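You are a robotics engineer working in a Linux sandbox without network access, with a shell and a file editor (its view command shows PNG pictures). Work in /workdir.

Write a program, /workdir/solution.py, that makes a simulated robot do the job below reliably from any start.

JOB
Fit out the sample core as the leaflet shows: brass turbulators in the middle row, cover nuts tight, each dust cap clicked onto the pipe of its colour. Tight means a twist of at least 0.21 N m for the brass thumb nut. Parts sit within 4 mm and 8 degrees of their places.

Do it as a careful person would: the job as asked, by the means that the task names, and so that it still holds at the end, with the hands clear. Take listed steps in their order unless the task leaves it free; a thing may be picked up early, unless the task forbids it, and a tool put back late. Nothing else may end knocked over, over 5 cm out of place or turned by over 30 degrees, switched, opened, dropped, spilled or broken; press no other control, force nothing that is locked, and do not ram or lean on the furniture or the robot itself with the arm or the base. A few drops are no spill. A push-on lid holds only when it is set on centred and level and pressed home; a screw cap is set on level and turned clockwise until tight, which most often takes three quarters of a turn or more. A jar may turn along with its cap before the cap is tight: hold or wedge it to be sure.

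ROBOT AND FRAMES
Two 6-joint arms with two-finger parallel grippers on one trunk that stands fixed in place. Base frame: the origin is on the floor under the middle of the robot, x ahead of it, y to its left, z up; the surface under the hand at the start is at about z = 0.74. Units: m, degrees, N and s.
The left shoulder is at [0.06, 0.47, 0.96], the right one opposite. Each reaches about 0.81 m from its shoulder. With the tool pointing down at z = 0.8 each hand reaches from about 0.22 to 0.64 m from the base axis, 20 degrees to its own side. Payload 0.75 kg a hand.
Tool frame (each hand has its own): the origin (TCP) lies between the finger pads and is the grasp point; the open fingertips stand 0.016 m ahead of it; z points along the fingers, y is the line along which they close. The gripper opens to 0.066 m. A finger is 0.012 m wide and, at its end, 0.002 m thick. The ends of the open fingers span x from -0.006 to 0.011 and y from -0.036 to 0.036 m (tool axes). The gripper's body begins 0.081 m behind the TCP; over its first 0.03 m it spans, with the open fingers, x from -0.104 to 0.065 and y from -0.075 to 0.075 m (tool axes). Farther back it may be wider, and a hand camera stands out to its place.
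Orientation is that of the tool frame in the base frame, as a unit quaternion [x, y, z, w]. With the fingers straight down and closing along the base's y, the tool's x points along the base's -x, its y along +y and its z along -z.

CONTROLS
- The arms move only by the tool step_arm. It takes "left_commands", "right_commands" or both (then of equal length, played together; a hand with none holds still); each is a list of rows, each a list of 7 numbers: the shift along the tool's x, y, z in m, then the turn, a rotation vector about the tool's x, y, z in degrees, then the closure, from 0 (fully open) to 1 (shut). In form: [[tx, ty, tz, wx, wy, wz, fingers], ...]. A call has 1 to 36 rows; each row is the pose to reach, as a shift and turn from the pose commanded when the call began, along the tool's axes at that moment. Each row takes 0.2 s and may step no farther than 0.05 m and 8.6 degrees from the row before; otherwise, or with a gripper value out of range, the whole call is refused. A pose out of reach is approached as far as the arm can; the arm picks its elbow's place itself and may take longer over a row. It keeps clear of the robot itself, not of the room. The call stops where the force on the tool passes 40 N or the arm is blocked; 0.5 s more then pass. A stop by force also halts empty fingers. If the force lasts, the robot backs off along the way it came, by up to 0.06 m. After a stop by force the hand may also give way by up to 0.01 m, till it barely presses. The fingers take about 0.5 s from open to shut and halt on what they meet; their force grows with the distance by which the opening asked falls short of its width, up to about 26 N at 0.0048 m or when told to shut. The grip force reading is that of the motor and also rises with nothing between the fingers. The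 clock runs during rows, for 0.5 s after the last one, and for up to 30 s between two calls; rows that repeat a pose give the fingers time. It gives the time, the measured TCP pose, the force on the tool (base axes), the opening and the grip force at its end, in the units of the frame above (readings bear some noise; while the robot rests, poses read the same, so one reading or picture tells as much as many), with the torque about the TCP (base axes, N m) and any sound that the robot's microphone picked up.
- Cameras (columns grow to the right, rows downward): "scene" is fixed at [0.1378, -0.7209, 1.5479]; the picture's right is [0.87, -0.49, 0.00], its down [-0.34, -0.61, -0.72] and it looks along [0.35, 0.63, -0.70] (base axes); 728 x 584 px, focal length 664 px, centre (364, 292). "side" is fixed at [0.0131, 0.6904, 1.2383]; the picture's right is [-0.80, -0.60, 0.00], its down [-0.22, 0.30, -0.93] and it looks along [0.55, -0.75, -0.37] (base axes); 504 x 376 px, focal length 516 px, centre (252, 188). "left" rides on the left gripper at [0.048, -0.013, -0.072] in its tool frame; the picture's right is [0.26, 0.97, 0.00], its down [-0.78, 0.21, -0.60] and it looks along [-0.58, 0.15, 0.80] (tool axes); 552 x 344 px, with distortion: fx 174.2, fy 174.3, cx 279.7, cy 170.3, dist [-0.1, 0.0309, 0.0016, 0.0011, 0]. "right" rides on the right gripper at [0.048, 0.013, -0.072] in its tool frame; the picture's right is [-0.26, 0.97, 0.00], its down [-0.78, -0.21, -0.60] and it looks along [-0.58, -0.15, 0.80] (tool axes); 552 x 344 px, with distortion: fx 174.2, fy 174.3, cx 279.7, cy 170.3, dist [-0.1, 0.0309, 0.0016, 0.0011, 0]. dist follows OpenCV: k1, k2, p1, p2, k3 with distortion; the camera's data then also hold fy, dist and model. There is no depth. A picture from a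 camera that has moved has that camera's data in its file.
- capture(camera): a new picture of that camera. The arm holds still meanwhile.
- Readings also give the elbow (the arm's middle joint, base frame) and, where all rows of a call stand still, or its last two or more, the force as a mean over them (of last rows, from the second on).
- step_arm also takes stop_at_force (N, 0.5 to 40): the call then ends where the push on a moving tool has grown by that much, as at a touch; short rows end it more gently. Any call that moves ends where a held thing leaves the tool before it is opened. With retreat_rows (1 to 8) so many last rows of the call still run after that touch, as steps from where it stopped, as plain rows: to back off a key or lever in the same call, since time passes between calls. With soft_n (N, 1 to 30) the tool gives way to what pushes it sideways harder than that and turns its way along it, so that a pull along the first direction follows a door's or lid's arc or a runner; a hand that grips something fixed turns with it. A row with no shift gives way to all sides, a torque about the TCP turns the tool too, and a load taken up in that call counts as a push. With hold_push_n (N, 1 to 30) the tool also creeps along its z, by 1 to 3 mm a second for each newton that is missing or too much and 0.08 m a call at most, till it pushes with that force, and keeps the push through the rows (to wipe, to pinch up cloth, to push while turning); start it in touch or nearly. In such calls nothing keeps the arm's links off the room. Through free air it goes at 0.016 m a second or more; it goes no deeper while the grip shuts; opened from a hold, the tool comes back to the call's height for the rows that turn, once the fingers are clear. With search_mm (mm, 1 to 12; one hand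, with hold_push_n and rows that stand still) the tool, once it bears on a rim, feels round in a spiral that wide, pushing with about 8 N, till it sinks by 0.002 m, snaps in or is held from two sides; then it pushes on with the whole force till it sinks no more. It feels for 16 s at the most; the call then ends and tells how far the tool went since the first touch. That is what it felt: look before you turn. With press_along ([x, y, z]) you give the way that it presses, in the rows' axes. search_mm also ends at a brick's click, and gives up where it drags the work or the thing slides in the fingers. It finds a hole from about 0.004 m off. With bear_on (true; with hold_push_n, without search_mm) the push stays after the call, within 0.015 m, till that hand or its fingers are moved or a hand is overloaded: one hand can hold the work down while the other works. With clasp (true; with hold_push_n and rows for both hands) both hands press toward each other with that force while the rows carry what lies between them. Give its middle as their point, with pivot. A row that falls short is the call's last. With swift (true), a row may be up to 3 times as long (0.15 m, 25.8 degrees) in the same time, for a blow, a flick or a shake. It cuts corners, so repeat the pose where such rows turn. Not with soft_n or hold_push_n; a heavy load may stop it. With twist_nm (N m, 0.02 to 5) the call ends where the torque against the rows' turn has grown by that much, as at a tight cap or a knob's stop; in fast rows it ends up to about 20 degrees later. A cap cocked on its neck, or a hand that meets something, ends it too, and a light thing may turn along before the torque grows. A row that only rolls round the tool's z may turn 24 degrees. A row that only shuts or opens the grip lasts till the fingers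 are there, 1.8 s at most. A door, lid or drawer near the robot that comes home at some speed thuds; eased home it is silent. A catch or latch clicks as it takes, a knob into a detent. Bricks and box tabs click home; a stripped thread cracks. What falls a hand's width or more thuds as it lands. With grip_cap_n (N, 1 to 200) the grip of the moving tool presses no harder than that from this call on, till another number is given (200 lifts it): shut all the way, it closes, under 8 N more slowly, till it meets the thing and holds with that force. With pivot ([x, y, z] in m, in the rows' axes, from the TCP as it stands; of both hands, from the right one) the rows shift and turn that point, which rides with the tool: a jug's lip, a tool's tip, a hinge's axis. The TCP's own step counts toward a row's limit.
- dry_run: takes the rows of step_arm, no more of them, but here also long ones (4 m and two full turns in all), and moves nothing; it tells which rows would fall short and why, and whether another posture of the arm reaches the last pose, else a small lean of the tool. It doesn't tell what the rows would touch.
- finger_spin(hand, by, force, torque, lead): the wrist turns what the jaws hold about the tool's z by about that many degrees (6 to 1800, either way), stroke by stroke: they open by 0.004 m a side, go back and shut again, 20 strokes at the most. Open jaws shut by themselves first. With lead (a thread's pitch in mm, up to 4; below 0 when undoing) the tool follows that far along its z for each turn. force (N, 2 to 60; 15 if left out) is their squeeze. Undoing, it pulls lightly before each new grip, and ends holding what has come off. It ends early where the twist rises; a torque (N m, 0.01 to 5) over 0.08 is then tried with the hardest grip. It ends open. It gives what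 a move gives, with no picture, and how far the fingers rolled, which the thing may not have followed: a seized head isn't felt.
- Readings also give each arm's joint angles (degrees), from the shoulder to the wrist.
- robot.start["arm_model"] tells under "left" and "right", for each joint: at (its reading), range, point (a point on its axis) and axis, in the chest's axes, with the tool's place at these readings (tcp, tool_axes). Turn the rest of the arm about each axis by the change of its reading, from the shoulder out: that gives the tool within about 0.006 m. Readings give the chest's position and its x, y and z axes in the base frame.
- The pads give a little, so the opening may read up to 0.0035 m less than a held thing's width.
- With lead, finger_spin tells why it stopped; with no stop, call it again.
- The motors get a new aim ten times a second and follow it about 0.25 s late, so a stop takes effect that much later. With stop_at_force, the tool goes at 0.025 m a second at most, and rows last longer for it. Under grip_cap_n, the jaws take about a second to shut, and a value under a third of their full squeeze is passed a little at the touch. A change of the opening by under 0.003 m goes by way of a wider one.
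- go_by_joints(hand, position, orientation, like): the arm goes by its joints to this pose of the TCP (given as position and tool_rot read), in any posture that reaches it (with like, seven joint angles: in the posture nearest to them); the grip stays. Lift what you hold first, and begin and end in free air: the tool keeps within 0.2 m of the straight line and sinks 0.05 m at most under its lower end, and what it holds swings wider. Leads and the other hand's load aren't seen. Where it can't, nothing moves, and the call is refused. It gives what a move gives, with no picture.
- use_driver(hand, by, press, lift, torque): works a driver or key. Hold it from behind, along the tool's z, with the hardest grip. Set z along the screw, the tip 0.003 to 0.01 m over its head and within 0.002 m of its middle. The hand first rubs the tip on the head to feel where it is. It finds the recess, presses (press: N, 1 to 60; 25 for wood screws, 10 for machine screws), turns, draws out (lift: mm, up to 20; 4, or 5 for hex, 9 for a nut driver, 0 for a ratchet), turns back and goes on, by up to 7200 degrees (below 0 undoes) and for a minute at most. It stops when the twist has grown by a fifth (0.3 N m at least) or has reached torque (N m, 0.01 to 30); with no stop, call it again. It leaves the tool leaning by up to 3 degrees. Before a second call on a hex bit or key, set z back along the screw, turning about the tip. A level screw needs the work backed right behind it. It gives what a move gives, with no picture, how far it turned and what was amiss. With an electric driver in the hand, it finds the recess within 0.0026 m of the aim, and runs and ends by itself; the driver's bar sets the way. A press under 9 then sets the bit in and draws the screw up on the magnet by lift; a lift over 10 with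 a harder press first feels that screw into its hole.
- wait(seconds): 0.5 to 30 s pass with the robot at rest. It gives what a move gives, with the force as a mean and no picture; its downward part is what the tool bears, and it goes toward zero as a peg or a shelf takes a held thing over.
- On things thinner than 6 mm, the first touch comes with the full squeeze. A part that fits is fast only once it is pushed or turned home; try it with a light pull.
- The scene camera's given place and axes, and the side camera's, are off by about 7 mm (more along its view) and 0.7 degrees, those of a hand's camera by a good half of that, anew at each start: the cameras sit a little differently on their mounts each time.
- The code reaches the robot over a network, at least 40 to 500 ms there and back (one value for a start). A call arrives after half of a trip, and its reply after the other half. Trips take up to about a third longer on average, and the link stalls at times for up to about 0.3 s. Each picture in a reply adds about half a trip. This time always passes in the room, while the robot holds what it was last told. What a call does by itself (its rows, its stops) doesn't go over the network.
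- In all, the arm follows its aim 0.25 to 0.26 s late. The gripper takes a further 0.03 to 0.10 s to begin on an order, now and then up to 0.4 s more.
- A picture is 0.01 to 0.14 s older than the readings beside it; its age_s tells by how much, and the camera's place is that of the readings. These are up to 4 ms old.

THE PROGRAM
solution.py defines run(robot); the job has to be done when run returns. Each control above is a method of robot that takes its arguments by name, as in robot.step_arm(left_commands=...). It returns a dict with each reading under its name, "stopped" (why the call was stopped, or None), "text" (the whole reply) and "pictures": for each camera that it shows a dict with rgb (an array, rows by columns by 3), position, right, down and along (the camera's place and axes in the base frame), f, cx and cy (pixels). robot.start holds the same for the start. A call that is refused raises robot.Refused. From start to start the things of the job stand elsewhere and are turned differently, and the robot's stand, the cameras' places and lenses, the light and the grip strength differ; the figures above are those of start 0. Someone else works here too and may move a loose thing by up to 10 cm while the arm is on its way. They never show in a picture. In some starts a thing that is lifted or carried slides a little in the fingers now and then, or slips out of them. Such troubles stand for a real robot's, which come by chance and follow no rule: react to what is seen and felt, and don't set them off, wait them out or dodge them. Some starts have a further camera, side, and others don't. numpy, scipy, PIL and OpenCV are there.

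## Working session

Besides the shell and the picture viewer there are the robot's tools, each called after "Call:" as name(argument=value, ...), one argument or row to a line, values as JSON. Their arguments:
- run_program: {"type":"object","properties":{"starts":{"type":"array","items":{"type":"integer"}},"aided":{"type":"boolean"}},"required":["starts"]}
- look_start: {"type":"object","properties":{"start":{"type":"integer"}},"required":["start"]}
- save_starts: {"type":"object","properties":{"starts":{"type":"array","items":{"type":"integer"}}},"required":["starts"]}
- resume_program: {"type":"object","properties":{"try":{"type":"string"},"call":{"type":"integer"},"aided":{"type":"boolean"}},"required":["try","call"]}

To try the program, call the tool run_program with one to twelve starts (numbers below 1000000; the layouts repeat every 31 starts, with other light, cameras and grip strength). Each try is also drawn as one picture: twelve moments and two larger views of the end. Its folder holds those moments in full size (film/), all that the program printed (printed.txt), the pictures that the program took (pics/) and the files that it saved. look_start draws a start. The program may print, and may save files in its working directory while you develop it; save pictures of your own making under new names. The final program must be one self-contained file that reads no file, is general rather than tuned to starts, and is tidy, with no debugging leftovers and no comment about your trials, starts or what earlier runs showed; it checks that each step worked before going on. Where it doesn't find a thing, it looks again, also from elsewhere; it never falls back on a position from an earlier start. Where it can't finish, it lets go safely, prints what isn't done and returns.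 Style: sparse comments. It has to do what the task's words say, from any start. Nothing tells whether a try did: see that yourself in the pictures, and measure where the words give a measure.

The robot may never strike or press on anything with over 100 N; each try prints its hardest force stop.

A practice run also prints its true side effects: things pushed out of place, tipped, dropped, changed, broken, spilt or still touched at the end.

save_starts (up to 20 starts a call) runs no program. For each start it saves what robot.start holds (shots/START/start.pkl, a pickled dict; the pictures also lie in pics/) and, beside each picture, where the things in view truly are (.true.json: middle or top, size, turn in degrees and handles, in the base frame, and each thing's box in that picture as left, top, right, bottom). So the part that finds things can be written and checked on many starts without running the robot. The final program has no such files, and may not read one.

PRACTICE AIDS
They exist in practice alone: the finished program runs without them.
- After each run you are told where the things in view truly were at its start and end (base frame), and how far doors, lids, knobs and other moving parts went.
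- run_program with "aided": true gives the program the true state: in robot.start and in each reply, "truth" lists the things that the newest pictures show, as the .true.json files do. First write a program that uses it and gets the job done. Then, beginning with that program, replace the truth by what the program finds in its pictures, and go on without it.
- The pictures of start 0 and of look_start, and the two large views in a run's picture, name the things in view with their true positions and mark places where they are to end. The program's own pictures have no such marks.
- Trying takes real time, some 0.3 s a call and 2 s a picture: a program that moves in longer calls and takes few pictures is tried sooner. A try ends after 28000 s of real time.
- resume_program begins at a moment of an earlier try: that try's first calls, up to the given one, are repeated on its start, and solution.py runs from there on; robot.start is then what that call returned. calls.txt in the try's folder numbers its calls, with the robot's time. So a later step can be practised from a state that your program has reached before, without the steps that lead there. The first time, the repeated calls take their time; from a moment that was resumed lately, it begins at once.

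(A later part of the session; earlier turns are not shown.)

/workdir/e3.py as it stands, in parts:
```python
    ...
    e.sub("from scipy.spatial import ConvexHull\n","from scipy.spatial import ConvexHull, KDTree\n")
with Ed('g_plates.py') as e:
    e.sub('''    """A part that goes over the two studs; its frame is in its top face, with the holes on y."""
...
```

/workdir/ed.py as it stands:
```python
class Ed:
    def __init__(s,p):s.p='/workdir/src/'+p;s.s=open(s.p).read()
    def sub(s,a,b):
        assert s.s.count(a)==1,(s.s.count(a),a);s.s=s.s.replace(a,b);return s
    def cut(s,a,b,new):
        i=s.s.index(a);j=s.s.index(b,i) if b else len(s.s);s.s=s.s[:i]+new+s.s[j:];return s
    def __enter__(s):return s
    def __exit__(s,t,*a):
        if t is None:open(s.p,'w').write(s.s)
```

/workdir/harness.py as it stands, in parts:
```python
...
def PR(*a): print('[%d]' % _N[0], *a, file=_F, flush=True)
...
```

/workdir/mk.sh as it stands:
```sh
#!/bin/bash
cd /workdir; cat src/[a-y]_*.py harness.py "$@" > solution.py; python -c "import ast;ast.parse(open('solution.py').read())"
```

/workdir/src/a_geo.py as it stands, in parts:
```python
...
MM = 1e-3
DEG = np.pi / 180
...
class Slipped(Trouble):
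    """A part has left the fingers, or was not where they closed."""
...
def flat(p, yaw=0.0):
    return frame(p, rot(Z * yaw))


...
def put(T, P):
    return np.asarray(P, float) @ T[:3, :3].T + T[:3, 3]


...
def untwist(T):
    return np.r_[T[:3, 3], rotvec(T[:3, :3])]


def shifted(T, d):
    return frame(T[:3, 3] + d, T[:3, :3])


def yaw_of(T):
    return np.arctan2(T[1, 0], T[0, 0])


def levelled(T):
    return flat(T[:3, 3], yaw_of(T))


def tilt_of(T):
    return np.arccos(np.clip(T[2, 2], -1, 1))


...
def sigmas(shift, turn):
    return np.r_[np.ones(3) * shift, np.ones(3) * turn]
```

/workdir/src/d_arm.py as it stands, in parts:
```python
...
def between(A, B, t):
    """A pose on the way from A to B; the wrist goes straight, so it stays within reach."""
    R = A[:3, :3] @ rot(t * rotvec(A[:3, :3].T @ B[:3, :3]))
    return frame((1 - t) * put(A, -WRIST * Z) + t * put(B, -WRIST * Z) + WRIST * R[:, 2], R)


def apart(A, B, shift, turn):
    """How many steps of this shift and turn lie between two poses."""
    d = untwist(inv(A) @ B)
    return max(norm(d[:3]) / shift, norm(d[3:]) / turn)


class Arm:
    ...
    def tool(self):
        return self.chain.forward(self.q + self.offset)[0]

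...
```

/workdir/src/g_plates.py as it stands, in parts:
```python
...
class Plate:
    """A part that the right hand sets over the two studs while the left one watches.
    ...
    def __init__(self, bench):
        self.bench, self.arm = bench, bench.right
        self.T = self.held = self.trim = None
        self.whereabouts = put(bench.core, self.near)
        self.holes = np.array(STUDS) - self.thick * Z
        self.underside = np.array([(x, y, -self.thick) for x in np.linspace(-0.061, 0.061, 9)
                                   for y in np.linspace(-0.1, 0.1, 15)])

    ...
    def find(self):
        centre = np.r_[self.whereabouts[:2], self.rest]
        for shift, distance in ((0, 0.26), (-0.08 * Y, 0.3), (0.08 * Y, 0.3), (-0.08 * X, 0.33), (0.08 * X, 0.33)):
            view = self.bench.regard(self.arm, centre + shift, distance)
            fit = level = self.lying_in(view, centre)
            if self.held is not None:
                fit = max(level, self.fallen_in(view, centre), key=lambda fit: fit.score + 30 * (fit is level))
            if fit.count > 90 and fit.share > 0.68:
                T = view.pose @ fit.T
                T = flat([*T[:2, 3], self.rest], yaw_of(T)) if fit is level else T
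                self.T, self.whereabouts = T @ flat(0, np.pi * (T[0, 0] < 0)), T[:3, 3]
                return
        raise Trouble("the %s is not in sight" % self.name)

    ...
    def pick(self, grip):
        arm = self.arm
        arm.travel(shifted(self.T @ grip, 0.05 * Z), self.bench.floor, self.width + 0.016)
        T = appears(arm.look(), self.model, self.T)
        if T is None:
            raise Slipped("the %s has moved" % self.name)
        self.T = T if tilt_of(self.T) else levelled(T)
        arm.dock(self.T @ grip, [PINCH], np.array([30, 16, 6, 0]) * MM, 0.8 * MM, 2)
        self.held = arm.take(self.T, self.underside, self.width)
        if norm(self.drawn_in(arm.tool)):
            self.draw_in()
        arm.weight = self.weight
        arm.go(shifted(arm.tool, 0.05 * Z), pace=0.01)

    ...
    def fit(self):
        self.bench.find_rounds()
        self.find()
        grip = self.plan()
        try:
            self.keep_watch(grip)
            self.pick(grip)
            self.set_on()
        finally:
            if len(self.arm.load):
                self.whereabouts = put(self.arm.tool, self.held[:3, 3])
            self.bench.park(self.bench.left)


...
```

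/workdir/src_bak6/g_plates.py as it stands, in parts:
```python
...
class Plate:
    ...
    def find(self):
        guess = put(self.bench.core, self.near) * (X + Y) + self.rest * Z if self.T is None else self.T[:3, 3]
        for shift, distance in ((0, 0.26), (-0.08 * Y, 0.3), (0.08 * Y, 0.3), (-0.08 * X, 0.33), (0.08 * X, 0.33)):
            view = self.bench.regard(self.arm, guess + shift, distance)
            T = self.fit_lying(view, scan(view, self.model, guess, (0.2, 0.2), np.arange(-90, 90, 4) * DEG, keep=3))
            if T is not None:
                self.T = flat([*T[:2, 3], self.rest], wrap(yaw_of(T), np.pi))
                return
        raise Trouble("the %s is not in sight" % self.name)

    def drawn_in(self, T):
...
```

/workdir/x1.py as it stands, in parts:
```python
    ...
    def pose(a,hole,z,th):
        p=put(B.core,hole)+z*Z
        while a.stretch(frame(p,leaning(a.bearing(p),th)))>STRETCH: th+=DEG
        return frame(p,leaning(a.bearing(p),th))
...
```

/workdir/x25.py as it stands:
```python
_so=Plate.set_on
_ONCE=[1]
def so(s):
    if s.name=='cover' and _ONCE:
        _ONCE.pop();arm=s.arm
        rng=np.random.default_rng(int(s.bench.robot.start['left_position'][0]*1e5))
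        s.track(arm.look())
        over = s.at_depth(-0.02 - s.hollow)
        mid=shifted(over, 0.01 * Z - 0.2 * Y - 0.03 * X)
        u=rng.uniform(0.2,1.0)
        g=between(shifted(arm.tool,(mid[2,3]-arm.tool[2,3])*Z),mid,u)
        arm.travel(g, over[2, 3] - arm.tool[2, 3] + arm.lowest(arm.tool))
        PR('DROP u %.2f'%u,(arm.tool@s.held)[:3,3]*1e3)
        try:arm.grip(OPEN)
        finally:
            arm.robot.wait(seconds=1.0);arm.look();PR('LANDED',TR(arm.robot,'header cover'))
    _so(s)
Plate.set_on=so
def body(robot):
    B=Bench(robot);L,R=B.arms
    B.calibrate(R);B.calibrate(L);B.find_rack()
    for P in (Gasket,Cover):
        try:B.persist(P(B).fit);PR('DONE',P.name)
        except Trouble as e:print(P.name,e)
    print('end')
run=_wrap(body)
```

```bash
cd /workdir && python - <<'E'
from ed import Ed
with Ed('g_plates.py') as e:
    e.sub("T if tilt_of(self.T) else levelled(T)","T if tilt_of(self.T) > DEG else levelled(T)")
    e.sub("""        finally:
            if len(self.arm.load):
                self.whereabouts = put(self.arm.tool, self.held[:3, 3])
""","""        except Slipped:
            if len(self.arm.load):
                self.whereabouts = put(self.arm.tool, self.held[:3, 3])
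            raise
        finally:
""")
E
cat >> x25.py <<'E'
E
python - <<'E'
s=open('/workdir/x25.py').read()
s=s.replace("def body(robot):","""_li,_fi=Plate.lying_in,Plate.fallen_in
def li(s,v,c):
    f=_li(s,v,c);_LOG[-1].update(centre=c,name=s.name);PR('LYING',f.count,f.score,untwist(v.pose@f.T)/sigmas(MM,DEG));return f
def fi(s,v,c):
    t=_tm.process_time();f=_fi(s,v,c);PR('FALLEN',f.count,f.score,untwist(v.pose@f.T)/sigmas(MM,DEG),'cpu %.1f'%(_tm.process_time()-t));return f
Plate.lying_in,Plate.fallen_in=li,fi
def body(robot):""")
open('/workdir/x25.py','w').write(s)
E
./mk.sh x12.py x25.py
```

```text
(no output)
```

Call:
run_program(
  starts=[12,19,24,6],
  aided=true,
)

```text
start 12: the program ran to its end; ended at 305 s after 178 calls; force stops 0; side effects: none; picture: runs/049_start12/film.png
truly, at the start (base frame, m): steel turbulator middle [0.377, 0.329, 0.786], turned -98.0 degrees; steel turbulator middle [0.378, 0.249, 0.786], turned -89.0 degrees; steel turbulator middle [0.423, 0.33, 0.786], turned -80.0 degrees; steel turbulator middle [0.423, 0.29, 0.786], turned -98.0 degrees; steel turbulator middle [0.469, 0.291, 0.786], turned -89.0 degrees; steel turbulator middle [0.47, 0.251, 0.786], turned -80.0 degrees; steel turbulator middle [0.515, 0.332, 0.786], turned -98.0 degrees; steel turbulator middle [0.515, 0.292, 0.786], turned -89.0 degrees; brass turbulator middle [0.377, 0.289, 0.786], turned -80.0 degrees; brass turbulator middle [0.424, 0.25, 0.786], turned -98.0 degrees; brass turbulator middle [0.469, 0.331, 0.786], turned -89.0 degrees; header gasket middle [0.376, -0.205, 0.757], turned -87.0 degrees; header cover middle [0.667, -0.256, 0.765], turned -95.0 degrees; brass thumb nut middle [0.413, -0.048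, 0.747], turned -116.0 degrees; brass thumb nut middle [0.368, 0.108, 0.747], turned -106.0 degrees; red dust cap middle [0.369, 0.045, 0.748], turned 0.0 degrees
truly, at the end (base frame, m): steel turbulator middle [0.377, 0.329, 0.786], turned -98.0 degrees; steel turbulator middle [0.378, 0.249, 0.786], turned -89.0 degrees; steel turbulator middle [0.423, 0.33, 0.786], turned -80.0 degrees; steel turbulator middle [0.423, 0.29, 0.786], turned -98.0 degrees; steel turbulator middle [0.469, 0.291, 0.786], turned -89.0 degrees; steel turbulator middle [0.47, 0.251, 0.786], turned -80.0 degrees; steel turbulator middle [0.515, 0.332, 0.786], turned -98.0 degrees; steel turbulator middle [0.515, 0.292, 0.786], turned -89.0 degrees; brass turbulator middle [0.377, 0.289, 0.786], turned -80.0 degrees; brass turbulator middle [0.424, 0.25, 0.786], turned -98.0 degrees; brass turbulator middle [0.469, 0.331, 0.786], turned -89.0 degrees; header gasket middle [0.535, 0.031, 0.813], turned -90.0 degrees; header cover middle [0.491, -0.176, 0.794], turned -88.0 degrees; brass thumb nut middle [0.413, -0.048, 0.747], turned -116.0 degrees; brass thumb nut middle [0.368, 0.108, 0.747], turned -106.0 degrees; red dust cap middle [0.369, 0.045, 0.748], turned 0.0 degrees
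Trying again: a part slipped from the right hand
Trying again: the cover has moved
Trying again: the cover has moved
Trying again: the cover has moved
Trying again: the cover has moved
Trying again: the cover has moved
Trying again: the cover has moved
cover the cover has moved
end

start 19: the program ran to its end; ended at 236 s after 153 calls; force stops 0; side effects: none; picture: runs/049_start19/film.png
truly, at the start (base frame, m): steel turbulator middle [0.385, 0.226, 0.786], turned -75.0 degrees; steel turbulator middle [0.417, 0.152, 0.786], turned -66.0 degrees; steel turbulator middle [0.427, 0.244, 0.786], turned -57.0 degrees; steel turbulator middle [0.443, 0.207, 0.786], turned -75.0 degrees; steel turbulator middle [0.485, 0.226, 0.786], turned -66.0 degrees; steel turbulator middle [0.501, 0.189, 0.786], turned -57.0 degrees; steel turbulator middle [0.512, 0.281, 0.786], turned -75.0 degrees; steel turbulator middle [0.528, 0.244, 0.786], turned -66.0 degrees; brass turbulator middle [0.401, 0.189, 0.786], turned -57.0 degrees; brass turbulator middle [0.459, 0.171, 0.786], turned -75.0 degrees; brass turbulator middle [0.469, 0.262, 0.786], turned -66.0 degrees; header gasket middle [0.39, -0.348, 0.757], turned -58.0 degrees; header cover middle [0.669, -0.359, 0.765], turned -102.0 degrees; brass thumb nut middle [0.442, -0.091, 0.747], turned -84.0 degrees; brass thumb nut middle [0.346, -0.064, 0.747], turned -77.0 degrees; red dust cap middle [0.466, 0.073, 0.748], turned -67.0 degrees
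truly, at the end (base frame, m): steel turbulator middle [0.385, 0.226, 0.786], turned -75.0 degrees; steel turbulator middle [0.417, 0.152, 0.786], turned -66.0 degrees; steel turbulator middle [0.427, 0.244, 0.786], turned -57.0 degrees; steel turbulator middle [0.443, 0.207, 0.786], turned -75.0 degrees; steel turbulator middle [0.485, 0.226, 0.786], turned -66.0 degrees; steel turbulator middle [0.501, 0.189, 0.786], turned -57.0 degrees; steel turbulator middle [0.512, 0.281, 0.786], turned -75.0 degrees; steel turbulator middle [0.528, 0.244, 0.786], turned -66.0 degrees; brass turbulator middle [0.401, 0.189, 0.786], turned -57.0 degrees; brass turbulator middle [0.459, 0.171, 0.786], turned -75.0 degrees; brass turbulator middle [0.469, 0.262, 0.786], turned -66.0 degrees; header gasket middle [0.535, -0.07, 0.813], turned -90.0 degrees; header cover middle [0.534, -0.07, 0.839], turned -90.0 degrees; brass thumb nut middle [0.442, -0.091, 0.747], turned -84.0 degrees; brass thumb nut middle [0.346, -0.064, 0.747], turned -77.0 degrees; red dust cap middle [0.466, 0.073, 0.748], turned -67.0 degrees
Trying again: a part slipped from the right hand
end

start 24: the program ran to its end; ended at 240 s after 160 calls; force stops 0; side effects: none; picture: runs/049_start24/film.png
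truly, at the start (base frame, m): steel turbulator middle [0.464, 0.226, 0.786], turned -130.0 degrees; steel turbulator middle [0.423, 0.157, 0.786], turned -121.0 degrees; steel turbulator middle [0.504, 0.202, 0.786], turned -112.0 degrees; steel turbulator middle [0.483, 0.168, 0.786], turned -130.0 degrees; steel turbulator middle [0.523, 0.144, 0.786], turned -121.0 degrees; steel turbulator middle [0.502, 0.11, 0.786], turned -112.0 degrees; steel turbulator middle [0.583, 0.154, 0.786], turned -130.0 degrees; steel turbulator middle [0.562, 0.12, 0.786], turned -121.0 degrees; brass turbulator middle [0.444, 0.191, 0.786], turned -112.0 degrees; brass turbulator middle [0.462, 0.133, 0.786], turned -130.0 degrees; brass turbulator middle [0.543, 0.178, 0.786], turned -121.0 degrees; header gasket middle [0.535, -0.446, 0.757], turned -55.0 degrees; header cover middle [0.73, -0.38, 0.765], turned -84.0 degrees; brass thumb nut middle [0.535, -0.277, 0.747], turned -108.0 degrees; brass thumb nut middle [0.433, -0.215, 0.747], turned -66.0 degrees; red dust cap middle [0.336, -0.211, 0.748], turned -152.0 degrees
truly, at the end (base frame, m): steel turbulator middle [0.504, 0.202, 0.786], turned -112.0 degrees; steel turbulator middle [0.483, 0.168, 0.786], turned -130.0 degrees; steel turbulator middle [0.523, 0.144, 0.786], turned -121.0 degrees; steel turbulator middle [0.502, 0.11, 0.786], turned -112.0 degrees; steel turbulator middle [0.583, 0.154, 0.786], turned -130.0 degrees; steel turbulator middle [0.562, 0.12, 0.786], turned -121.0 degrees; brass turbulator middle [0.462, 0.133, 0.786], turned -130.0 degrees; brass turbulator middle [0.543, 0.178, 0.786], turned -121.0 degrees; header gasket middle [0.535, -0.121, 0.813], turned -90.0 degrees;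 header cover middle [0.535, -0.121, 0.839], turned -90.0 degrees; brass thumb nut middle [0.535, -0.277, 0.747], turned -108.0 degrees; brass thumb nut middle [0.433, -0.215, 0.747], turned -66.0 degrees; red dust cap middle [0.336, -0.211, 0.748], turned -152.0 degrees; blue dust cap middle [0.383, -0.029, 0.748], turned -68.0 degrees; sample core leaflet middle [0.802, -0.038, 0.873], turned -94.0 degrees; turbulator stand middle [0.503, 0.156, 0.775], turned -121.0 degrees
Trying again: a part slipped from the right hand
end

start 6: the program ran to its end; ended at 250 s after 162 calls; force stops 0; side effects: none; picture: runs/049_start6/film.png
truly, at the start (base frame, m): steel turbulator middle [0.447, 0.228, 0.786], turned -71.0 degrees; steel turbulator middle [0.485, 0.158, 0.786], turned -62.0 degrees; steel turbulator middle [0.488, 0.25, 0.786], turned -53.0 degrees; steel turbulator middle [0.506, 0.215, 0.786], turned -71.0 degrees; steel turbulator middle [0.547, 0.237, 0.786], turned -62.0 degrees; steel turbulator middle [0.566, 0.201, 0.786], turned -53.0 degrees; steel turbulator middle [0.569, 0.294, 0.786], turned -71.0 degrees; steel turbulator middle [0.587, 0.258, 0.786], turned -62.0 degrees; brass turbulator middle [0.466, 0.193, 0.786], turned -53.0 degrees; brass turbulator middle [0.525, 0.18, 0.786], turned -71.0 degrees; brass turbulator middle [0.528, 0.272, 0.786], turned -62.0 degrees; header gasket middle [0.48, -0.363, 0.757], turned -92.0 degrees; header cover middle [0.632, -0.323, 0.765], turned -89.0 degrees; brass thumb nut middle [0.261, -0.18, 0.747], turned -85.0 degrees; brass thumb nut middle [0.387, -0.047, 0.747], turned -104.0 degrees; red dust cap middle [0.337, -0.161, 0.748], turned 36.0 degrees
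truly, at the end (base frame, m): steel turbulator middle [0.447, 0.228, 0.786], turned -71.0 degrees; steel turbulator middle [0.485, 0.158, 0.786], turned -62.0 degrees; steel turbulator middle [0.488, 0.25, 0.786], turned -53.0 degrees; steel turbulator middle [0.506, 0.215, 0.786], turned -71.0 degrees; steel turbulator middle [0.547, 0.237, 0.786], turned -62.0 degrees; steel turbulator middle [0.566, 0.201, 0.786], turned -53.0 degrees; steel turbulator middle [0.569, 0.294, 0.786], turned -71.0 degrees; steel turbulator middle [0.587, 0.258, 0.786], turned -62.0 degrees; brass turbulator middle [0.466, 0.193, 0.786], turned -53.0 degrees; brass turbulator middle [0.525, 0.18, 0.786], turned -71.0 degrees; brass turbulator middle [0.528, 0.272, 0.786], turned -62.0 degrees; header gasket middle [0.535, -0.07, 0.813], turned -90.0 degrees; header cover middle [0.535, -0.07, 0.839], turned -91.0 degrees; brass thumb nut middle [0.261, -0.18, 0.747], turned -85.0 degrees; brass thumb nut middle [0.387, -0.047, 0.747], turned -104.0 degrees; red dust cap middle [0.337, -0.161, 0.748], turned 36.0 degrees
Trying again: a part slipped from the right hand
end
```

```bash
cd /workdir && for s in 12 19 24 6; do echo == $s; sed -n '/DROP/,$p' runs/049_start$s/log.txt | grep -vE "^\[[0-9]+\]\s+mv" | cut -c1-230; done
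```

```text
== 12
[109] DROP u 0.99 [ 502.42 -168.24  902.29]
[112] LANDED [([491, -176, 794], -88.0, 33)]
[113] TROUBLE Slipped('a part slipped from the right hand')
[117] LYING 59 -104 [ 527.09 -218.82  764.51   -0.02    0.01  -92.6 ]
[117] FALLEN 187 163 [ 488.75 -173.58  794.71    0.69  -32.9     2.02] cpu 3.0
[117] PLAN cover [ 488.75 -173.58  794.71    0.69  -32.9     2.02] [-3.5  -3.5  20.13] lean 45 az 45 draw [-0. -0. -0.]
[119] APPEARS [-0.09  0.59 -0.38 -0.27  0.16 -0.08] 257 0.92
[121] APPEARS None 56 0.46
[122] TROUBLE Slipped('the cover has moved')
[126] LYING 71 -129 [ 536.33 -217.46  764.54   -0.03    0.03  -91.55]
[126] FALLEN 191 167 [ 488.58 -173.44  794.45    0.7   -32.86    2.06] cpu 2.9
[126] PLAN cover [ 488.58 -173.44  794.45    0.7   -32.86    2.06] [-3.5  -3.5  20.13] lean 45 az 45 draw [-0. -0. -0.]
[128] APPEARS [-0.29  0.49 -0.3  -0.32  0.13 -0.08] 259 0.93
[130] APPEARS None 54 0.45
[131] TROUBLE Slipped('the cover has moved')
[135] LYING 71 -129 [ 536.17 -217.44  764.59   -0.03    0.03  -91.52]
[135] FALLEN 190 165 [ 488.51 -173.45  794.45    0.67  -32.77    2.05] cpu 2.9
[135] PLAN cover [ 488.51 -173.45  794.45    0.67  -32.77    2.05] [-3.5  -3.5  20.13] lean 45 az 45 draw [-0. -0. -0.]
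[137] APPEARS [-0.1   0.58  0.06 -0.32  0.18 -0.1 ] 256 0.92
[139] APPEARS None 46 0.38
[140] TROUBLE Slipped('the cover has moved')
[144] LYING 69 -130 [ 536.12 -217.78  764.73   -0.02    0.01  -91.8 ]
[144] FALLEN 193 170 [ 488.71 -173.39  794.51    0.67  -32.87    2.04] cpu 2.8
[144] PLAN cover [ 488.71 -173.39  794.51    0.67  -32.87    2.04] [-3.5  -3.5  20.13] lean 45 az 45 draw [-0. -0. -0.]
[146] APPEARS [-0.03  0.59 -0.25 -0.32  0.16 -0.08] 258 0.92
[148] APPEARS None 56 0.46
[149] TROUBLE Slipped('the cover has moved')
[153] LYING 72 -127 [ 536.32 -217.33  764.46   -0.03    0.04  -91.49]
[153] FALLEN 192 169 [ 488.71 -173.39  794.43    0.65  -32.85    2.04] cpu 2.9
[153] PLAN cover [ 488.71 -173.39  794.43    0.65  -32.85    2.04] [-3.5  -3.5  20.13] lean 45 az 45 draw [-0. -0. -0.]
[155] APPEARS [ 0.06  0.48 -0.12 -0.34  0.18 -0.11] 260 0.93
[157] APPEARS None 54 0.45
[158] TROUBLE Slipped('the cover has moved')
[162] LYING 73 -126 [ 536.57 -217.41  764.65   -0.02    0.02  -91.61]
[162] FALLEN 191 167 [ 488.63 -173.23  794.71    0.64  -32.81    2.01] cpu 2.8
[162] PLAN cover [ 488.63 -173.23  794.71    0.64  -32.81    2.01] [-3.5  -3.5  20.13] lean 45 az 45 draw [-0. -0. -0.]
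[164] APPEARS [-0.07  0.67  0.03 -0.3   0.13 -0.08] 256 0.91
[166] APPEARS None 43 0.36
[167] TROUBLE Slipped('the cover has moved')
[171] LYING 69 -133 [ 536.29 -217.23  764.53   -0.03    0.04  -91.41]
[171] FALLEN 192 168 [ 488.62 -173.42  794.44    0.62  -32.77    2.05] cpu 2.7
[171] PLAN cover [ 488.62 -173.42  794.44    0.62  -32.77    2.05] [-3.5  -3.5  20.13] lean 45 az 45 draw [-0. -0. -0.]
[173] APPEARS [-0.05  0.67 -0.18 -0.28  0.2  -0.05] 258 0.92
[175] APPEARS None 56 0.46
[176] TROUBLE Slipped('the cover has moved')
== 19
[110] DROP u 0.89 [ 524.34 -280.93  902.47]
[113] LANDED [([541, -290, 793], -86.0, 17)]
[114] TROUBLE Slipped('a part slipped from the right hand')
[118] LYING 62 -171 [ 549.33 -286.46  764.96    0.01    0.01    2.35]
[118] FALLEN 249 221 [ 543.44 -290.67  794.48   16.97    0.75    3.49] cpu 2.9
[118] PLAN cover [ 543.44 -290.67  794.48   16.97    0.75    3.49] [-2.   -1.15 21.45] lean 27 az 30 draw [-0. -0. -0.]
[120] APPEARS [ 0.81 -0.56 -0.68 -0.24  0.1  -0.07] 274 0.94
[122] APPEARS [-0.64 -0.44  1.04  0.35 -0.18  0.4 ] 116 0.72
[129] INHAND cover True [ 1.85 -0.62 -1.11 -0.06 -0.44 -0.07] 109 0.81 holes [   2.28 -220.19   15.66   14.76 -212.58  -33.06] op 43.9 [([544, -293, 842], -86.0, 17)]
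[132] INHAND cover True [-1.16  0.23  0.88  0.28  0.23  0.16] 233 0.94 holes [-2.72  0.4  45.44 -1.76  0.41 43.14] op 43.9 [([534, -70, 896], -90.0, 1)]
[139] INHAND cover True [-0.08  0.38  0.14  0.03  0.14  0.06] 230 0.92 holes [-0.29  0.01  9.69  0.45  0.01  9.51] op 43.9 [([536, -70, 861], -90.0, 0)]
[142] INHAND cover True [ 0.06 -0.19 -0.14  0.03 -0.18  0.  ] 236 0.96 holes [ 0.4  -0.4   4.09  0.59 -0.4   4.14] op 43.9 [([537, -71, 855], -90.0, 0)]
[147] INHAND cover True [ 0.01  0.48  0.15  0.    0.07 -0.03] 224 0.95 holes [-1.05  0.75 -4.51 -0.52  0.75 -4.12] op 43.9 [([535, -70, 847], -90.0, 0)]
[149] INHAND cover True [ 0.72 -0.85 -0.98 -0.12 -0.45 -0.04] 214 0.93 holes [ -0.84  -0.5  -12.92  -0.62  -0.5  -12.76] op 43.9 [([535, -70, 839], -90.0, 0)]
[152] INHAND cover True [-0.99 -0.52  0.62  0.01 -0.05 -0.04] 275 0.92 holes [ -0.92  -0.52 -12.86  -1.03  -0.52 -12.9 ] op 50.7 [([534, -70, 839], -90.0, 0)]
[153] DONE cover
== 24
[110] DROP u 0.48 [ 557.88 -479.59  901.89]
[111]    >> step_arm None ['heard: thud']
[113] LANDED [([564, -511, 779], -86.0, 7)]
[114] TROUBLE Slipped('a part slipped from the right hand')
[118] LYING 98 -99 [ 575.02 -505.03  765.36   -0.02   -0.02    0.37]
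[118] FALLEN 277 259 [ 563.65 -508.12  779.29    5.88    3.58    4.4 ] cpu 2.9
[118] PLAN cover [ 563.65 -508.12  779.29    5.88    3.58    4.4 ] [-0.83 -0.3  21.5 ] lean 18 az 20 draw [-0.  0. -0.]
[120] APPEARS [ 0.26 -1.57 -0.68 -0.23  0.02 -0.2 ] 260 0.92
[122] APPEARS [-0.57  0.25 -0.25 -0.03 -0.24  0.03] 159 0.90
[131] INHAND cover True [-0.57 -0.27  0.94  0.11 -0.12  0.02] 133 0.86 holes [  22.41 -390.42  -16.12   35.22 -389.05  -33.44] op 43.0 [([564, -512, 827], -86.0, 7)]
[134] INHAND cover True [ 0.57  1.49 -0.27  0.41  0.17  0.2 ] 209 0.90 holes [-1.34  1.66 43.75 -0.29  1.68 41.13] op 43.0 [([534, -120, 894], -90.0, 1)]
[143] INHAND cover True [-0.06  0.1   0.11  0.09 -0.11  0.12] 207 0.96 holes [0.4  0.36 6.56 0.53 0.36 6.4 ] op 43.0 [([535, -121, 858], -90.0, 0)]
[147] INHAND cover True [-0.02 -0.21 -0.29 -0.   -0.01 -0.03] 205 0.95 holes [-0.13  0.11  4.6  -0.14  0.11  4.59] op 43.0 [([535, -121, 856], -90.0, 0)]
[152] INHAND cover True [-0.21  0.58  1.32 -0.19 -0.02  0.05] 180 0.87 holes [ 0.61  2.68 -1.15  1.29  2.68 -2.2 ] op 43.0 [([536, -119, 849], -90.0, 0)]
[154] INHAND cover True [ 0.75 -0.91 -2.62  0.11 -0.5   0.42] 180 0.90 holes [ -0.69   0.07 -10.06   0.53   0.08 -10.94] op 43.0 [([534, -121, 842], -90.0, 0)]
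[156] INHAND cover True [-0.06  0.08  0.26  0.03  0.04 -0.06] 181 0.91 holes [ -0.15   0.17 -11.14   0.44   0.17 -11.76] op 43.0 [([534, -121, 841], -90.0, 0)]
[159] INHAND cover True [-0.09  0.16  0.56  0.03 -0.26 -0.03] 243 0.87 holes [  0.07   0.17 -12.9   -0.01   0.17 -12.98] op 50.6 [([535, -121, 839], -90.0, 0)]
[160] DONE cover
== 6
[114] DROP u 0.83 [ 524.04 -298.82  901.08]
[117] LANDED [([538, -291, 795], -90.0, 17)]
[118] TROUBLE Slipped('a part slipped from the right hand')
[122] LYING 49 -178 [ 563.65 -180.21  765.1     0.01   -0.    -89.97]
[122] FALLEN 201 140 [ 535.69 -293.68  795.5    16.27    3.33    0.03] cpu 2.9
[122] PLAN cover [ 535.69 -293.68  795.5    16.27    3.33    0.03] [-1.4  -1.18 21.51] lean 24 az 40 draw [-0. -0. -0.]
[124] APPEARS [ 1.23 -1.61 -0.92 -0.34  0.14 -0.21] 258 0.94
[126] APPEARS [-0.66 -0.4   0.41  0.26 -0.23  0.19] 145 0.87
[135] INHAND cover True [ 1.11 -1.55 -0.47 -0.95  0.96 -4.23] 108 0.82 holes [   9.52 -221.44    9.31   -2.98 -215.46  -33.6 ] op 42.1 [([540, -294, 839], -94.0, 16)]
[138] INHAND cover True [-0.38  1.26  0.5   0.55 -0.04  0.14] 163 0.94 holes [-1.62  0.59 44.05 -0.42  0.61 41.19] op 42.1 [([535, -70, 894], -90.0, 0)]
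[146] INHAND cover True [-0.13 -0.1  -0.97  0.19 -0.23  0.11] 145 0.91 holes [-0.87 -0.29  5.87 -0.01 -0.28  4.49] op 42.1 [([535, -71, 857], -90.0, 1)]
[150] INHAND cover True [-0.08  0.18  0.12  0.05  0.1   0.09] 143 0.91 holes [-0.68  0.54  3.03 -0.24  0.54  2.78] op 42.1 [([536, -70, 855], -90.0, 1)]
[154] INHAND cover True [ 0.41 -0.14 -0.28  0.09 -0.54 -0.08] 147 0.94 holes [ 1.27  1.02  0.32  1.58  1.03 -0.9 ] op 42.1 [([537, -70, 852], -90.0, 0)]
[156] INHAND cover True [ 1.19 -0.08 -1.38  2.34 -2.97 -0.09] 144 0.95 holes [  0.45   0.5   -6.75   1.49   0.61 -12.83] op 42.2 [([535, -71, 844], -90.0, 2)]
[158] INHAND cover True [ 0.13 -0.52 -1.36  0.34 -1.47  0.53] 131 0.88 holes [ -0.07  -0.46 -12.98   1.94  -0.44 -14.35] op 42.2 [([535, -70, 841], -91.0, 1)]
[161] INHAND cover True [ 0.43  0.04  0.48  0.4   0.28 -0.38] 161 0.79 holes [  0.87   0.21 -12.42  -0.25   0.22 -13.61] op 51.5 [([535, -70, 839], -91.0, 0)]
[162] DONE cover
```

```bash
cd /workdir && python - <<'E'
from ed import Ed
with Ed('g_plates.py') as e:
    e.sub("""                T = flat([*T[:2, 3], self.rest], yaw_of(T)) if fit is level else T
                self.T, self.whereabouts = T @ flat(0, np.pi * (T[0, 0] < 0)), T[:3, 3]
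                return
""","""                T = (flat([*T[:2, 3], self.rest], yaw_of(T)) if fit is level else T) @ flat(0, np.pi * (T[0, 0] < 0))
                self.unmoved = self.T is not None and apart(self.T, T, 4 * MM, 3 * DEG) < 1
                self.T, self.whereabouts = T, T[:3, 3]
                return
""")
    e.sub("self.whereabouts = put(bench.core, self.near)","self.whereabouts, self.unmoved = put(bench.core, self.near), False")
    e.sub("""        if T is None:
            raise Slipped("the %s has moved" % self.name)
        self.T = T if tilt_of(self.T) > DEG else levelled(T)
""","""        if T is not None:
            self.T = T if tilt_of(self.T) > DEG else levelled(T)
        elif not self.unmoved:
            raise Slipped("the %s has moved" % self.name)
""")
E
sed -i 's/u=rng.uniform(0.2,1.0)/u=rng.uniform(0.2,1.0) if s.bench.robot.start.get("x",0) or int(s.bench.robot.start["left_position"][1]*1e4)%2==0 else rng.uniform(.9,1.35)/' x25.py
python - <<'E'
s=open('/workdir/x25.py').read()
import re
s=re.sub(r"u=rng.uniform\(0.2,1.0\).*","u=rng.uniform(0.2,1.0);w=0 if u>.98 else rng.uniform(0,1)",s)
s=s.replace("g=between(shifted(arm.tool,(mid[2,3]-arm.tool[2,3])*Z),mid,u)","g=between(mid,over,w)")
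open('/workdir/x25.py','w').write(s)
E
./mk.sh x12.py x25.py
```

```text
(no output)
```

Call:
run_program(
  starts=[12,2,10,16,28],
  aided=true,
)

```text
start 12: the program ran to its end; ended at 238 s after 165 calls; force stops 0; side effects: none; picture: runs/050_start12/film.png
truly, at the start (base frame, m): steel turbulator middle [0.377, 0.329, 0.786], turned -98.0 degrees; steel turbulator middle [0.378, 0.249, 0.786], turned -89.0 degrees; steel turbulator middle [0.423, 0.33, 0.786], turned -80.0 degrees; steel turbulator middle [0.423, 0.29, 0.786], turned -98.0 degrees; steel turbulator middle [0.469, 0.291, 0.786], turned -89.0 degrees; steel turbulator middle [0.47, 0.251, 0.786], turned -80.0 degrees; steel turbulator middle [0.515, 0.332, 0.786], turned -98.0 degrees; steel turbulator middle [0.515, 0.292, 0.786], turned -89.0 degrees; brass turbulator middle [0.377, 0.289, 0.786], turned -80.0 degrees; brass turbulator middle [0.424, 0.25, 0.786], turned -98.0 degrees; brass turbulator middle [0.469, 0.331, 0.786], turned -89.0 degrees; header gasket middle [0.376, -0.205, 0.757], turned -87.0 degrees; header cover middle [0.667, -0.256, 0.765], turned -95.0 degrees; brass thumb nut middle [0.413, -0.048, 0.747], turned -116.0 degrees; brass thumb nut middle [0.368, 0.108, 0.747], turned -106.0 degrees; red dust cap middle [0.369, 0.045, 0.748], turned 0.0 degrees
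truly, at the end (base frame, m): steel turbulator middle [0.377, 0.329, 0.786], turned -98.0 degrees; steel turbulator middle [0.378, 0.249, 0.786], turned -89.0 degrees; steel turbulator middle [0.423, 0.33, 0.786], turned -80.0 degrees; steel turbulator middle [0.423, 0.29, 0.786], turned -98.0 degrees; steel turbulator middle [0.469, 0.291, 0.786], turned -89.0 degrees; steel turbulator middle [0.47, 0.251, 0.786], turned -80.0 degrees; steel turbulator middle [0.515, 0.332, 0.786], turned -98.0 degrees; steel turbulator middle [0.515, 0.292, 0.786], turned -89.0 degrees; brass turbulator middle [0.377, 0.289, 0.786], turned -80.0 degrees; brass turbulator middle [0.424, 0.25, 0.786], turned -98.0 degrees; brass turbulator middle [0.469, 0.331, 0.786], turned -89.0 degrees; header gasket middle [0.535, 0.029, 0.813], turned -90.0 degrees; header cover middle [0.535, 0.031, 0.839], turned -90.0 degrees; brass thumb nut middle [0.413, -0.048, 0.747], turned -116.0 degrees; brass thumb nut middle [0.368, 0.108, 0.747], turned -106.0 degrees; red dust cap middle [0.369, 0.045, 0.748], turned 0.0 degrees
Trying again: a part slipped from the right hand
end

start 2: the program ran to its end; ended at 278 s after 161 calls; force stops 0; side effects: none; picture: runs/050_start2/film.png
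truly, at the start (base frame, m): steel turbulator middle [0.369, 0.243, 0.786], turned -122.0 degrees; steel turbulator middle [0.338, 0.169, 0.786], turned -113.0 degrees; steel turbulator middle [0.411, 0.226, 0.786], turned -104.0 degrees; steel turbulator middle [0.396, 0.189, 0.786], turned -122.0 degrees; steel turbulator middle [0.438, 0.171, 0.786], turned -113.0 degrees; steel turbulator middle [0.423, 0.134, 0.786], turned -104.0 degrees; steel turbulator middle [0.496, 0.19, 0.786], turned -122.0 degrees; steel turbulator middle [0.481, 0.153, 0.786], turned -113.0 degrees; brass turbulator middle [0.353, 0.206, 0.786], turned -104.0 degrees; brass turbulator middle [0.38, 0.152, 0.786], turned -122.0 degrees; brass turbulator middle [0.454, 0.208, 0.786], turned -113.0 degrees; header gasket middle [0.44, -0.384, 0.757], turned -103.0 degrees; header cover middle [0.645, -0.34, 0.765], turned -80.0 degrees; brass thumb nut middle [0.37, -0.039, 0.747], turned -110.0 degrees; brass thumb nut middle [0.407, -0.144, 0.747], turned -46.0 degrees; red dust cap middle [0.396, 0.021, 0.748], turned -54.0 degrees
truly, at the end (base frame, m): steel turbulator middle [0.369, 0.243, 0.786], turned -122.0 degrees; steel turbulator middle [0.338, 0.169, 0.786], turned -113.0 degrees; steel turbulator middle [0.411, 0.226, 0.786], turned -104.0 degrees; steel turbulator middle [0.396, 0.189, 0.786], turned -122.0 degrees; steel turbulator middle [0.438, 0.171, 0.786], turned -113.0 degrees; steel turbulator middle [0.423, 0.134, 0.786], turned -104.0 degrees; steel turbulator middle [0.496, 0.19, 0.786], turned -122.0 degrees; steel turbulator middle [0.481, 0.153, 0.786], turned -113.0 degrees; brass turbulator middle [0.353, 0.206, 0.786], turned -104.0 degrees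; brass turbulator middle [0.38, 0.152, 0.786], turned -122.0 degrees; brass turbulator middle [0.454, 0.208, 0.786], turned -113.0 degrees; header gasket middle [0.534, -0.07, 0.813], turned -90.0 degrees; header cover middle [0.535, -0.07, 0.839], turned -90.0 degrees; brass thumb nut middle [0.37, -0.039, 0.747], turned -110.0 degrees; brass thumb nut middle [0.407, -0.144, 0.747], turned -46.0 degrees; red dust cap middle [0.396, 0.021, 0.748], turned -54.0 degrees
Trying again: a part slipped from the right hand
end

start 10: the program ran to its end; ended at 266 s after 158 calls; force stops 0; side effects: none; picture: runs/050_start10/film.png
truly, at the start (base frame, m): steel turbulator middle [0.454, 0.351, 0.786], turned -107.0 degrees; steel turbulator middle [0.442, 0.272, 0.786], turned -98.0 degrees; steel turbulator middle [0.499, 0.344, 0.786], turned -89.0 degrees; steel turbulator middle [0.493, 0.305, 0.786], turned -107.0 degrees; steel turbulator middle [0.539, 0.298, 0.786], turned -98.0 degrees; steel turbulator middle [0.533, 0.259, 0.786], turned -89.0 degrees; steel turbulator middle [0.59, 0.331, 0.786], turned -107.0 degrees; steel turbulator middle [0.584, 0.291, 0.786], turned -98.0 degrees; brass turbulator middle [0.448, 0.312, 0.786], turned -89.0 degrees; brass turbulator middle [0.487, 0.265, 0.786], turned -107.0 degrees; brass turbulator middle [0.545, 0.338, 0.786], turned -98.0 degrees; header gasket middle [0.507, -0.254, 0.757], turned -101.0 degrees; header cover middle [0.725, -0.249, 0.765], turned -100.0 degrees; brass thumb nut middle [0.49, -0.033, 0.747], turned -91.0 degrees; brass thumb nut middle [0.416, -0.062, 0.747], turned -88.0 degrees; red dust cap middle [0.497, 0.11, 0.748], turned -17.0 degrees
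truly, at the end (base frame, m): steel turbulator middle [0.454, 0.351, 0.786], turned -107.0 degrees; steel turbulator middle [0.442, 0.272, 0.786], turned -98.0 degrees; steel turbulator middle [0.499, 0.344, 0.786], turned -89.0 degrees; steel turbulator middle [0.493, 0.305, 0.786], turned -107.0 degrees; steel turbulator middle [0.539, 0.298, 0.786], turned -98.0 degrees; steel turbulator middle [0.533, 0.259, 0.786], turned -89.0 degrees; steel turbulator middle [0.59, 0.331, 0.786], turned -107.0 degrees; steel turbulator middle [0.584, 0.291, 0.786], turned -98.0 degrees; brass turbulator middle [0.448, 0.312, 0.786], turned -89.0 degrees; brass turbulator middle [0.487, 0.265, 0.786], turned -107.0 degrees; brass turbulator middle [0.545, 0.338, 0.786], turned -98.0 degrees; header gasket middle [0.585, 0.03, 0.813], turned -90.0 degrees; header cover middle [0.585, 0.029, 0.839], turned -91.0 degrees; brass thumb nut middle [0.49, -0.033, 0.747], turned -91.0 degrees; brass thumb nut middle [0.416, -0.062, 0.747], turned -88.0 degrees; red dust cap middle [0.497, 0.11, 0.748], turned -17.0 degrees
Trying again: a part slipped from the right hand
end

start 16: the program ran to its end; ended at 218 s after 151 calls; force stops 0; side effects: none; picture: runs/050_start16/film.png
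truly, at the start (base frame, m): steel turbulator middle [0.444, 0.276, 0.786], turned -138.0 degrees; steel turbulator middle [0.393, 0.214, 0.786], turned -129.0 degrees; steel turbulator middle [0.479, 0.247, 0.786], turned -120.0 degrees; steel turbulator middle [0.454, 0.216, 0.786], turned -138.0 degrees; steel turbulator middle [0.49, 0.187, 0.786], turned -129.0 degrees; steel turbulator middle [0.465, 0.156, 0.786], turned -120.0 degrees; steel turbulator middle [0.551, 0.189, 0.786], turned -138.0 degrees; steel turbulator middle [0.526, 0.158, 0.786], turned -129.0 degrees; brass turbulator middle [0.419, 0.245, 0.786], turned -120.0 degrees; brass turbulator middle [0.429, 0.185, 0.786], turned -138.0 degrees; brass turbulator middle [0.515, 0.218, 0.786], turned -129.0 degrees; header gasket middle [0.435, -0.372, 0.757], turned -60.0 degrees; header cover middle [0.678, -0.4, 0.765], turned -118.0 degrees; brass thumb nut middle [0.382, -0.111, 0.747], turned -101.0 degrees; brass thumb nut middle [0.422, -0.215, 0.747], turned -98.0 degrees; red dust cap middle [0.42, -0.019, 0.748], turned -95.0 degrees
truly, at the end (base frame, m): steel turbulator middle [0.444, 0.276, 0.786], turned -138.0 degrees; steel turbulator middle [0.393, 0.214, 0.786], turned -129.0 degrees; steel turbulator middle [0.479, 0.247, 0.786], turned -120.0 degrees; steel turbulator middle [0.454, 0.216, 0.786], turned -138.0 degrees; steel turbulator middle [0.49, 0.187, 0.786], turned -129.0 degrees; steel turbulator middle [0.465, 0.156, 0.786], turned -120.0 degrees; steel turbulator middle [0.551, 0.189, 0.786], turned -138.0 degrees; steel turbulator middle [0.526, 0.158, 0.786], turned -129.0 degrees; brass turbulator middle [0.419, 0.245, 0.786], turned -120.0 degrees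; brass turbulator middle [0.429, 0.185, 0.786], turned -138.0 degrees; brass turbulator middle [0.515, 0.218, 0.786], turned -129.0 degrees; header gasket middle [0.535, -0.07, 0.813], turned -90.0 degrees; header cover middle [0.535, -0.07, 0.839], turned -91.0 degrees; brass thumb nut middle [0.382, -0.111, 0.747], turned -101.0 degrees; brass thumb nut middle [0.422, -0.215, 0.747], turned -98.0 degrees; red dust cap middle [0.42, -0.019, 0.748], turned -95.0 degrees
Trying again: a part slipped from the right hand
end

start 28: the program ran to its end; ended at 286 s after 155 calls; force stops 0; side effects: none; picture: runs/050_start28/film.png
truly, at the start (base frame, m): steel turbulator middle [0.405, 0.244, 0.786], turned -103.0 degrees; steel turbulator middle [0.399, 0.164, 0.786], turned -94.0 degrees; steel turbulator middle [0.451, 0.241, 0.786], turned -85.0 degrees; steel turbulator middle [0.448, 0.201, 0.786], turned -103.0 degrees; steel turbulator middle [0.493, 0.197, 0.786], turned -94.0 degrees; steel turbulator middle [0.49, 0.157, 0.786], turned -85.0 degrees; steel turbulator middle [0.542, 0.234, 0.786], turned -103.0 degrees; steel turbulator middle [0.539, 0.194, 0.786], turned -94.0 degrees; brass turbulator middle [0.402, 0.204, 0.786], turned -85.0 degrees; brass turbulator middle [0.445, 0.161, 0.786], turned -103.0 degrees; brass turbulator middle [0.496, 0.237, 0.786], turned -94.0 degrees; header gasket middle [0.513, -0.314, 0.757], turned -87.0 degrees; header cover middle [0.701, -0.341, 0.765], turned -106.0 degrees; brass thumb nut middle [0.322, -0.313, 0.747], turned -22.0 degrees; brass thumb nut middle [0.431, -0.103, 0.747], turned -80.0 degrees; red dust cap middle [0.348, -0.191, 0.748], turned -23.0 degrees
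truly, at the end (base frame, m): steel turbulator middle [0.405, 0.244, 0.786], turned -103.0 degrees; steel turbulator middle [0.399, 0.164, 0.786], turned -94.0 degrees; steel turbulator middle [0.451, 0.241, 0.786], turned -85.0 degrees; steel turbulator middle [0.448, 0.201, 0.786], turned -103.0 degrees; steel turbulator middle [0.493, 0.197, 0.786], turned -94.0 degrees; steel turbulator middle [0.542, 0.234, 0.786], turned -103.0 degrees; steel turbulator middle [0.539, 0.194, 0.786], turned -94.0 degrees; brass turbulator middle [0.402, 0.204, 0.786], turned -85.0 degrees; brass turbulator middle [0.445, 0.161, 0.786], turned -103.0 degrees; brass turbulator middle [0.496, 0.237, 0.786], turned -94.0 degrees; header gasket middle [0.536, -0.069, 0.813], turned -90.0 degrees; header cover middle [0.489, -0.19, 0.818], turned -83.0 degrees; brass thumb nut middle [0.322, -0.313, 0.747], turned -22.0 degrees; brass thumb nut middle [0.431, -0.103, 0.747], turned -80.0 degrees; red dust cap middle [0.348, -0.191, 0.748], turned -23.0 degrees; blue dust cap middle [0.37, -0.091, 0.748], turned 111.0 degrees
Trying again: a part slipped from the right hand
Trying again: a joint would pass its limit
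Trying again: a joint would pass its limit
cover a joint would pass its limit
end
```

```bash
cd /workdir && for s in 12 2 10 16 28; do echo == $s; sed -n '/DROP/,$p' runs/050_start$s/log.txt | grep -vE "^\[[0-9]+\]\s+mv|INHAND" | cut -c1-160 | head -24; done
```

```text
== 12
[114] DROP u 0.99 [ 499.95 -166.7   900.2 ]
[117] LANDED [([510, -189, 794], -91.0, 18)]
[118] TROUBLE Slipped('a part slipped from the right hand')
[122] LYING 62 -178 [572.97 -91.36 764.91   0.02  -0.01 -20.03]
[122] FALLEN 235 196 [ 507.63 -187.12  795.7    17.7     0.25   -0.19] cpu 2.9
[122] PLAN cover [ 507.63 -187.12  795.7    17.7     0.25   -0.19] [-3.5  -3.5  20.13] lean 45 az 45 draw [-0. -0. -0.]
[124] APPEARS [ 0.14 -1.31 -0.45 -0.21  0.08  0.26] 266 0.94
[126] APPEARS [-0.86 -0.93 -0.07  0.17 -0.23 -0.09] 84 0.66
[165] DONE cover
== 2
[112] DROP u 0.43 [ 507.24 -263.47  903.2 ]
[115] LANDED [([482, -277, 798], -94.0, 15)]
[116] TROUBLE Slipped('a part slipped from the right hand')
[120] LYING 60 -110 [663.3  -78.98 764.87  -0.05   0.03 -90.54]
[120] FALLEN 224 193 [ 485.85 -272.38  799.29    8.71  -12.18   -3.88] cpu 2.9
[120] PLAN cover [ 485.85 -272.38  799.29    8.71  -12.18   -3.88] [-1.17 -2.51 21.34] lean 30 az 65 draw [-0. -0. -0.]
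[122] APPEARS [-0.31 -0.44 -0.46 -0.4   0.08 -0.03] 244 0.87
[124] APPEARS [-0.51 -0.27  0.51  0.15 -0.2  -0.06] 120 0.79
[161] DONE cover
== 10
[109] DROP u 0.86 [ 563.39 -112.8   899.1 ]
[112] LANDED [([560, -141, 809], -88.0, 28)]
[113] TROUBLE Slipped('a part slipped from the right hand')
[117] LYING 38 -151 [ 572.83 -185.37  764.5    -0.01    0.02  -26.1 ]
[117] FALLEN 196 142 [ 559.46 -137.19  809.88   27.86    0.75    2.27] cpu 2.9
[117] PLAN cover [ 559.46 -137.19  809.88   27.86    0.75    2.27] [-5.  -3.5 19. ] lean 54 az 35 draw [-0. -0. -0.]
[119] APPEARS [ 0.59 -0.28 -1.11 -0.36 -0.45 -0.09] 244 0.87
[121] APPEARS [-0.55 -0.49 -0.2   0.1  -0.28 -0.06] 67 0.56
[158] DONE cover
== 16
[103] DROP u 0.45 [ 503.25 -269.38  904.36]
[106] LANDED [([525, -294, 794], -77.0, 18)]
[107] TROUBLE Slipped('a part slipped from the right hand')
[111] LYING 58 -166 [ 522.05 -218.92  765.88    0.05    0.      1.94]
[111] FALLEN 237 191 [ 521.36 -293.19  796.25   17.6     2.29   13.04] cpu 2.8
[111] PLAN cover [ 521.36 -293.19  796.25   17.6     2.29   13.04] [-1.4  -1.18 21.51] lean 24 az 40 draw [-0. -0. -0.]
[113] APPEARS [ 0.62 -0.63 -0.25 -0.51 -0.03 -0.13] 243 0.87
[115] APPEARS [ 0.08 -0.34 -0.12 -0.02 -0.18 -0.24] 127 0.80
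[151] DONE cover
== 28
[113] DROP u 0.54 [ 522.6  -166.49  897.76]
[116] LANDED [([489, -190, 818], -83.0, 33)]
[117] TROUBLE Slipped('a part slipped from the right hand')
[121] LYING 19 -152 [ 529.46 -234.83  764.86    0.      0.    -92.61]
[121] FALLEN 147 97 [ 490.27 -191.02  817.98   18.34  -26.47    2.76] cpu 3.0
[121] PLAN cover [ 490.27 -191.02  817.98   18.34  -26.47    2.76] [-1.15 -2.   21.45] lean 27 az 60 draw [-0. -0. -0.]
[123] APPEARS [ 2.59 -0.03 -1.64 -0.02 -0.54  0.31] 182 0.65
[125] APPEARS [ 1.02  0.04  0.25  0.17 -0.33 -0.02] 79 0.56
[129] TROUBLE Trouble('a joint would pass its limit')
[133] LYING 65 -143 [ 548.78 -229.03  765.15    0.      0.01  -92.2 ]
[133] FALLEN 142 88 [ 491.27 -190.49  816.92   18.02  -26.98    2.56] cpu 2.8
[133] PLAN cover [ 491.27 -190.49  816.92   18.02  -26.98    2.56] [-0.97 -2.09 21.45] lean 27 az 65 draw [-0. -0. -0.]
[135] APPEARS [ 2.31  0.27 -0.96 -0.04 -0.25  0.31] 175 0.61
[137] APPEARS None 67 0.50
[141] TROUBLE Trouble('a joint would pass its limit')
[145] LYING 67 -139 [ 548.87 -229.07  765.05   -0.02   -0.01  -92.18]
[145] FALLEN 144 92 [ 491.1  -190.54  817.13   18.09  -26.99    2.59] cpu 3.0
[145] PLAN cover [ 491.1  -190.54  817.13   18.09  -26.99    2.59] [-0.97 -2.09 21.45] lean 27 az 65 draw [-0. -0. -0.]
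[147] APPEARS [ 2.31  0.43 -1.03  0.02 -0.29  0.32] 172 0.60
[149] APPEARS None 66 0.49
[153] TROUBLE Trouble('a joint would pass its limit')
```

```bash
cd /workdir && cat mock.py | head -50
```

```text
from dev import *
CORES=pickle.load(open('/workdir/cores.pkl','rb'))
def mock(s):
    st=start(s);B=Bench.__new__(Bench);arms=[]
    for side in('left','right'):
        a=Arm.__new__(Arm);a.side=side;a.sign=1 if side=='left' else -1
        a.chain=Chain(st['arm_model'][side],np.round(st['chest position'],2));a.offset=np.zeros(6);a.weight=0
        c=hand_cloud(OPEN,a.sign)[0];a.hull=c[ConvexHull(c).vertices];a.load=np.zeros((0,3));arms.append(a)
    B.left,B.right=B.arms=arms;B.survey=Survey(arms);x,y,w=CORES[s];B.survey.core=flat([x,y,SHEET],w*DEG)
    B.lying=[];B.wanted=[THUMB_NUT,THUMB_NUT,RED_CAP,BLUE_CAP];B.standing=[];B.busy=None;B.covered=False
    tr=truth(s);tb=[t for t in tr if 'turb' in t['name']];P=np.array([t['centre'][:2] for t in tb])
    best=(9,)
    for yaw in np.arange(-50,51,.5)*DEG:
        S=put(flat(0,yaw),SLOTS)[:,:2]
        for k in range(12):
            o=P[0]-S[k];d=np.linalg.norm(P[:,None]-(S+o),axis=2);e=d.min(1).mean()
            if e<best[0]:best=(e,yaw,o,d.argmin(1))
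    B.rack=flat([*best[2],SHEET],best[1]);B.metals=[None]*12
    for t,k in zip(tb,best[3]):B.metals[k]=t['name'].split()[0]
    B.tr=tr
    return B
if __name__=='__main__':
    for s in range(31):
        B=mock(s);print(s,B.core[:2,3],B.rack[:2,3],'%.0f'%(yaw_of(B.rack)/DEG),''.join((m or '.')[0] for m in B.metals))
```

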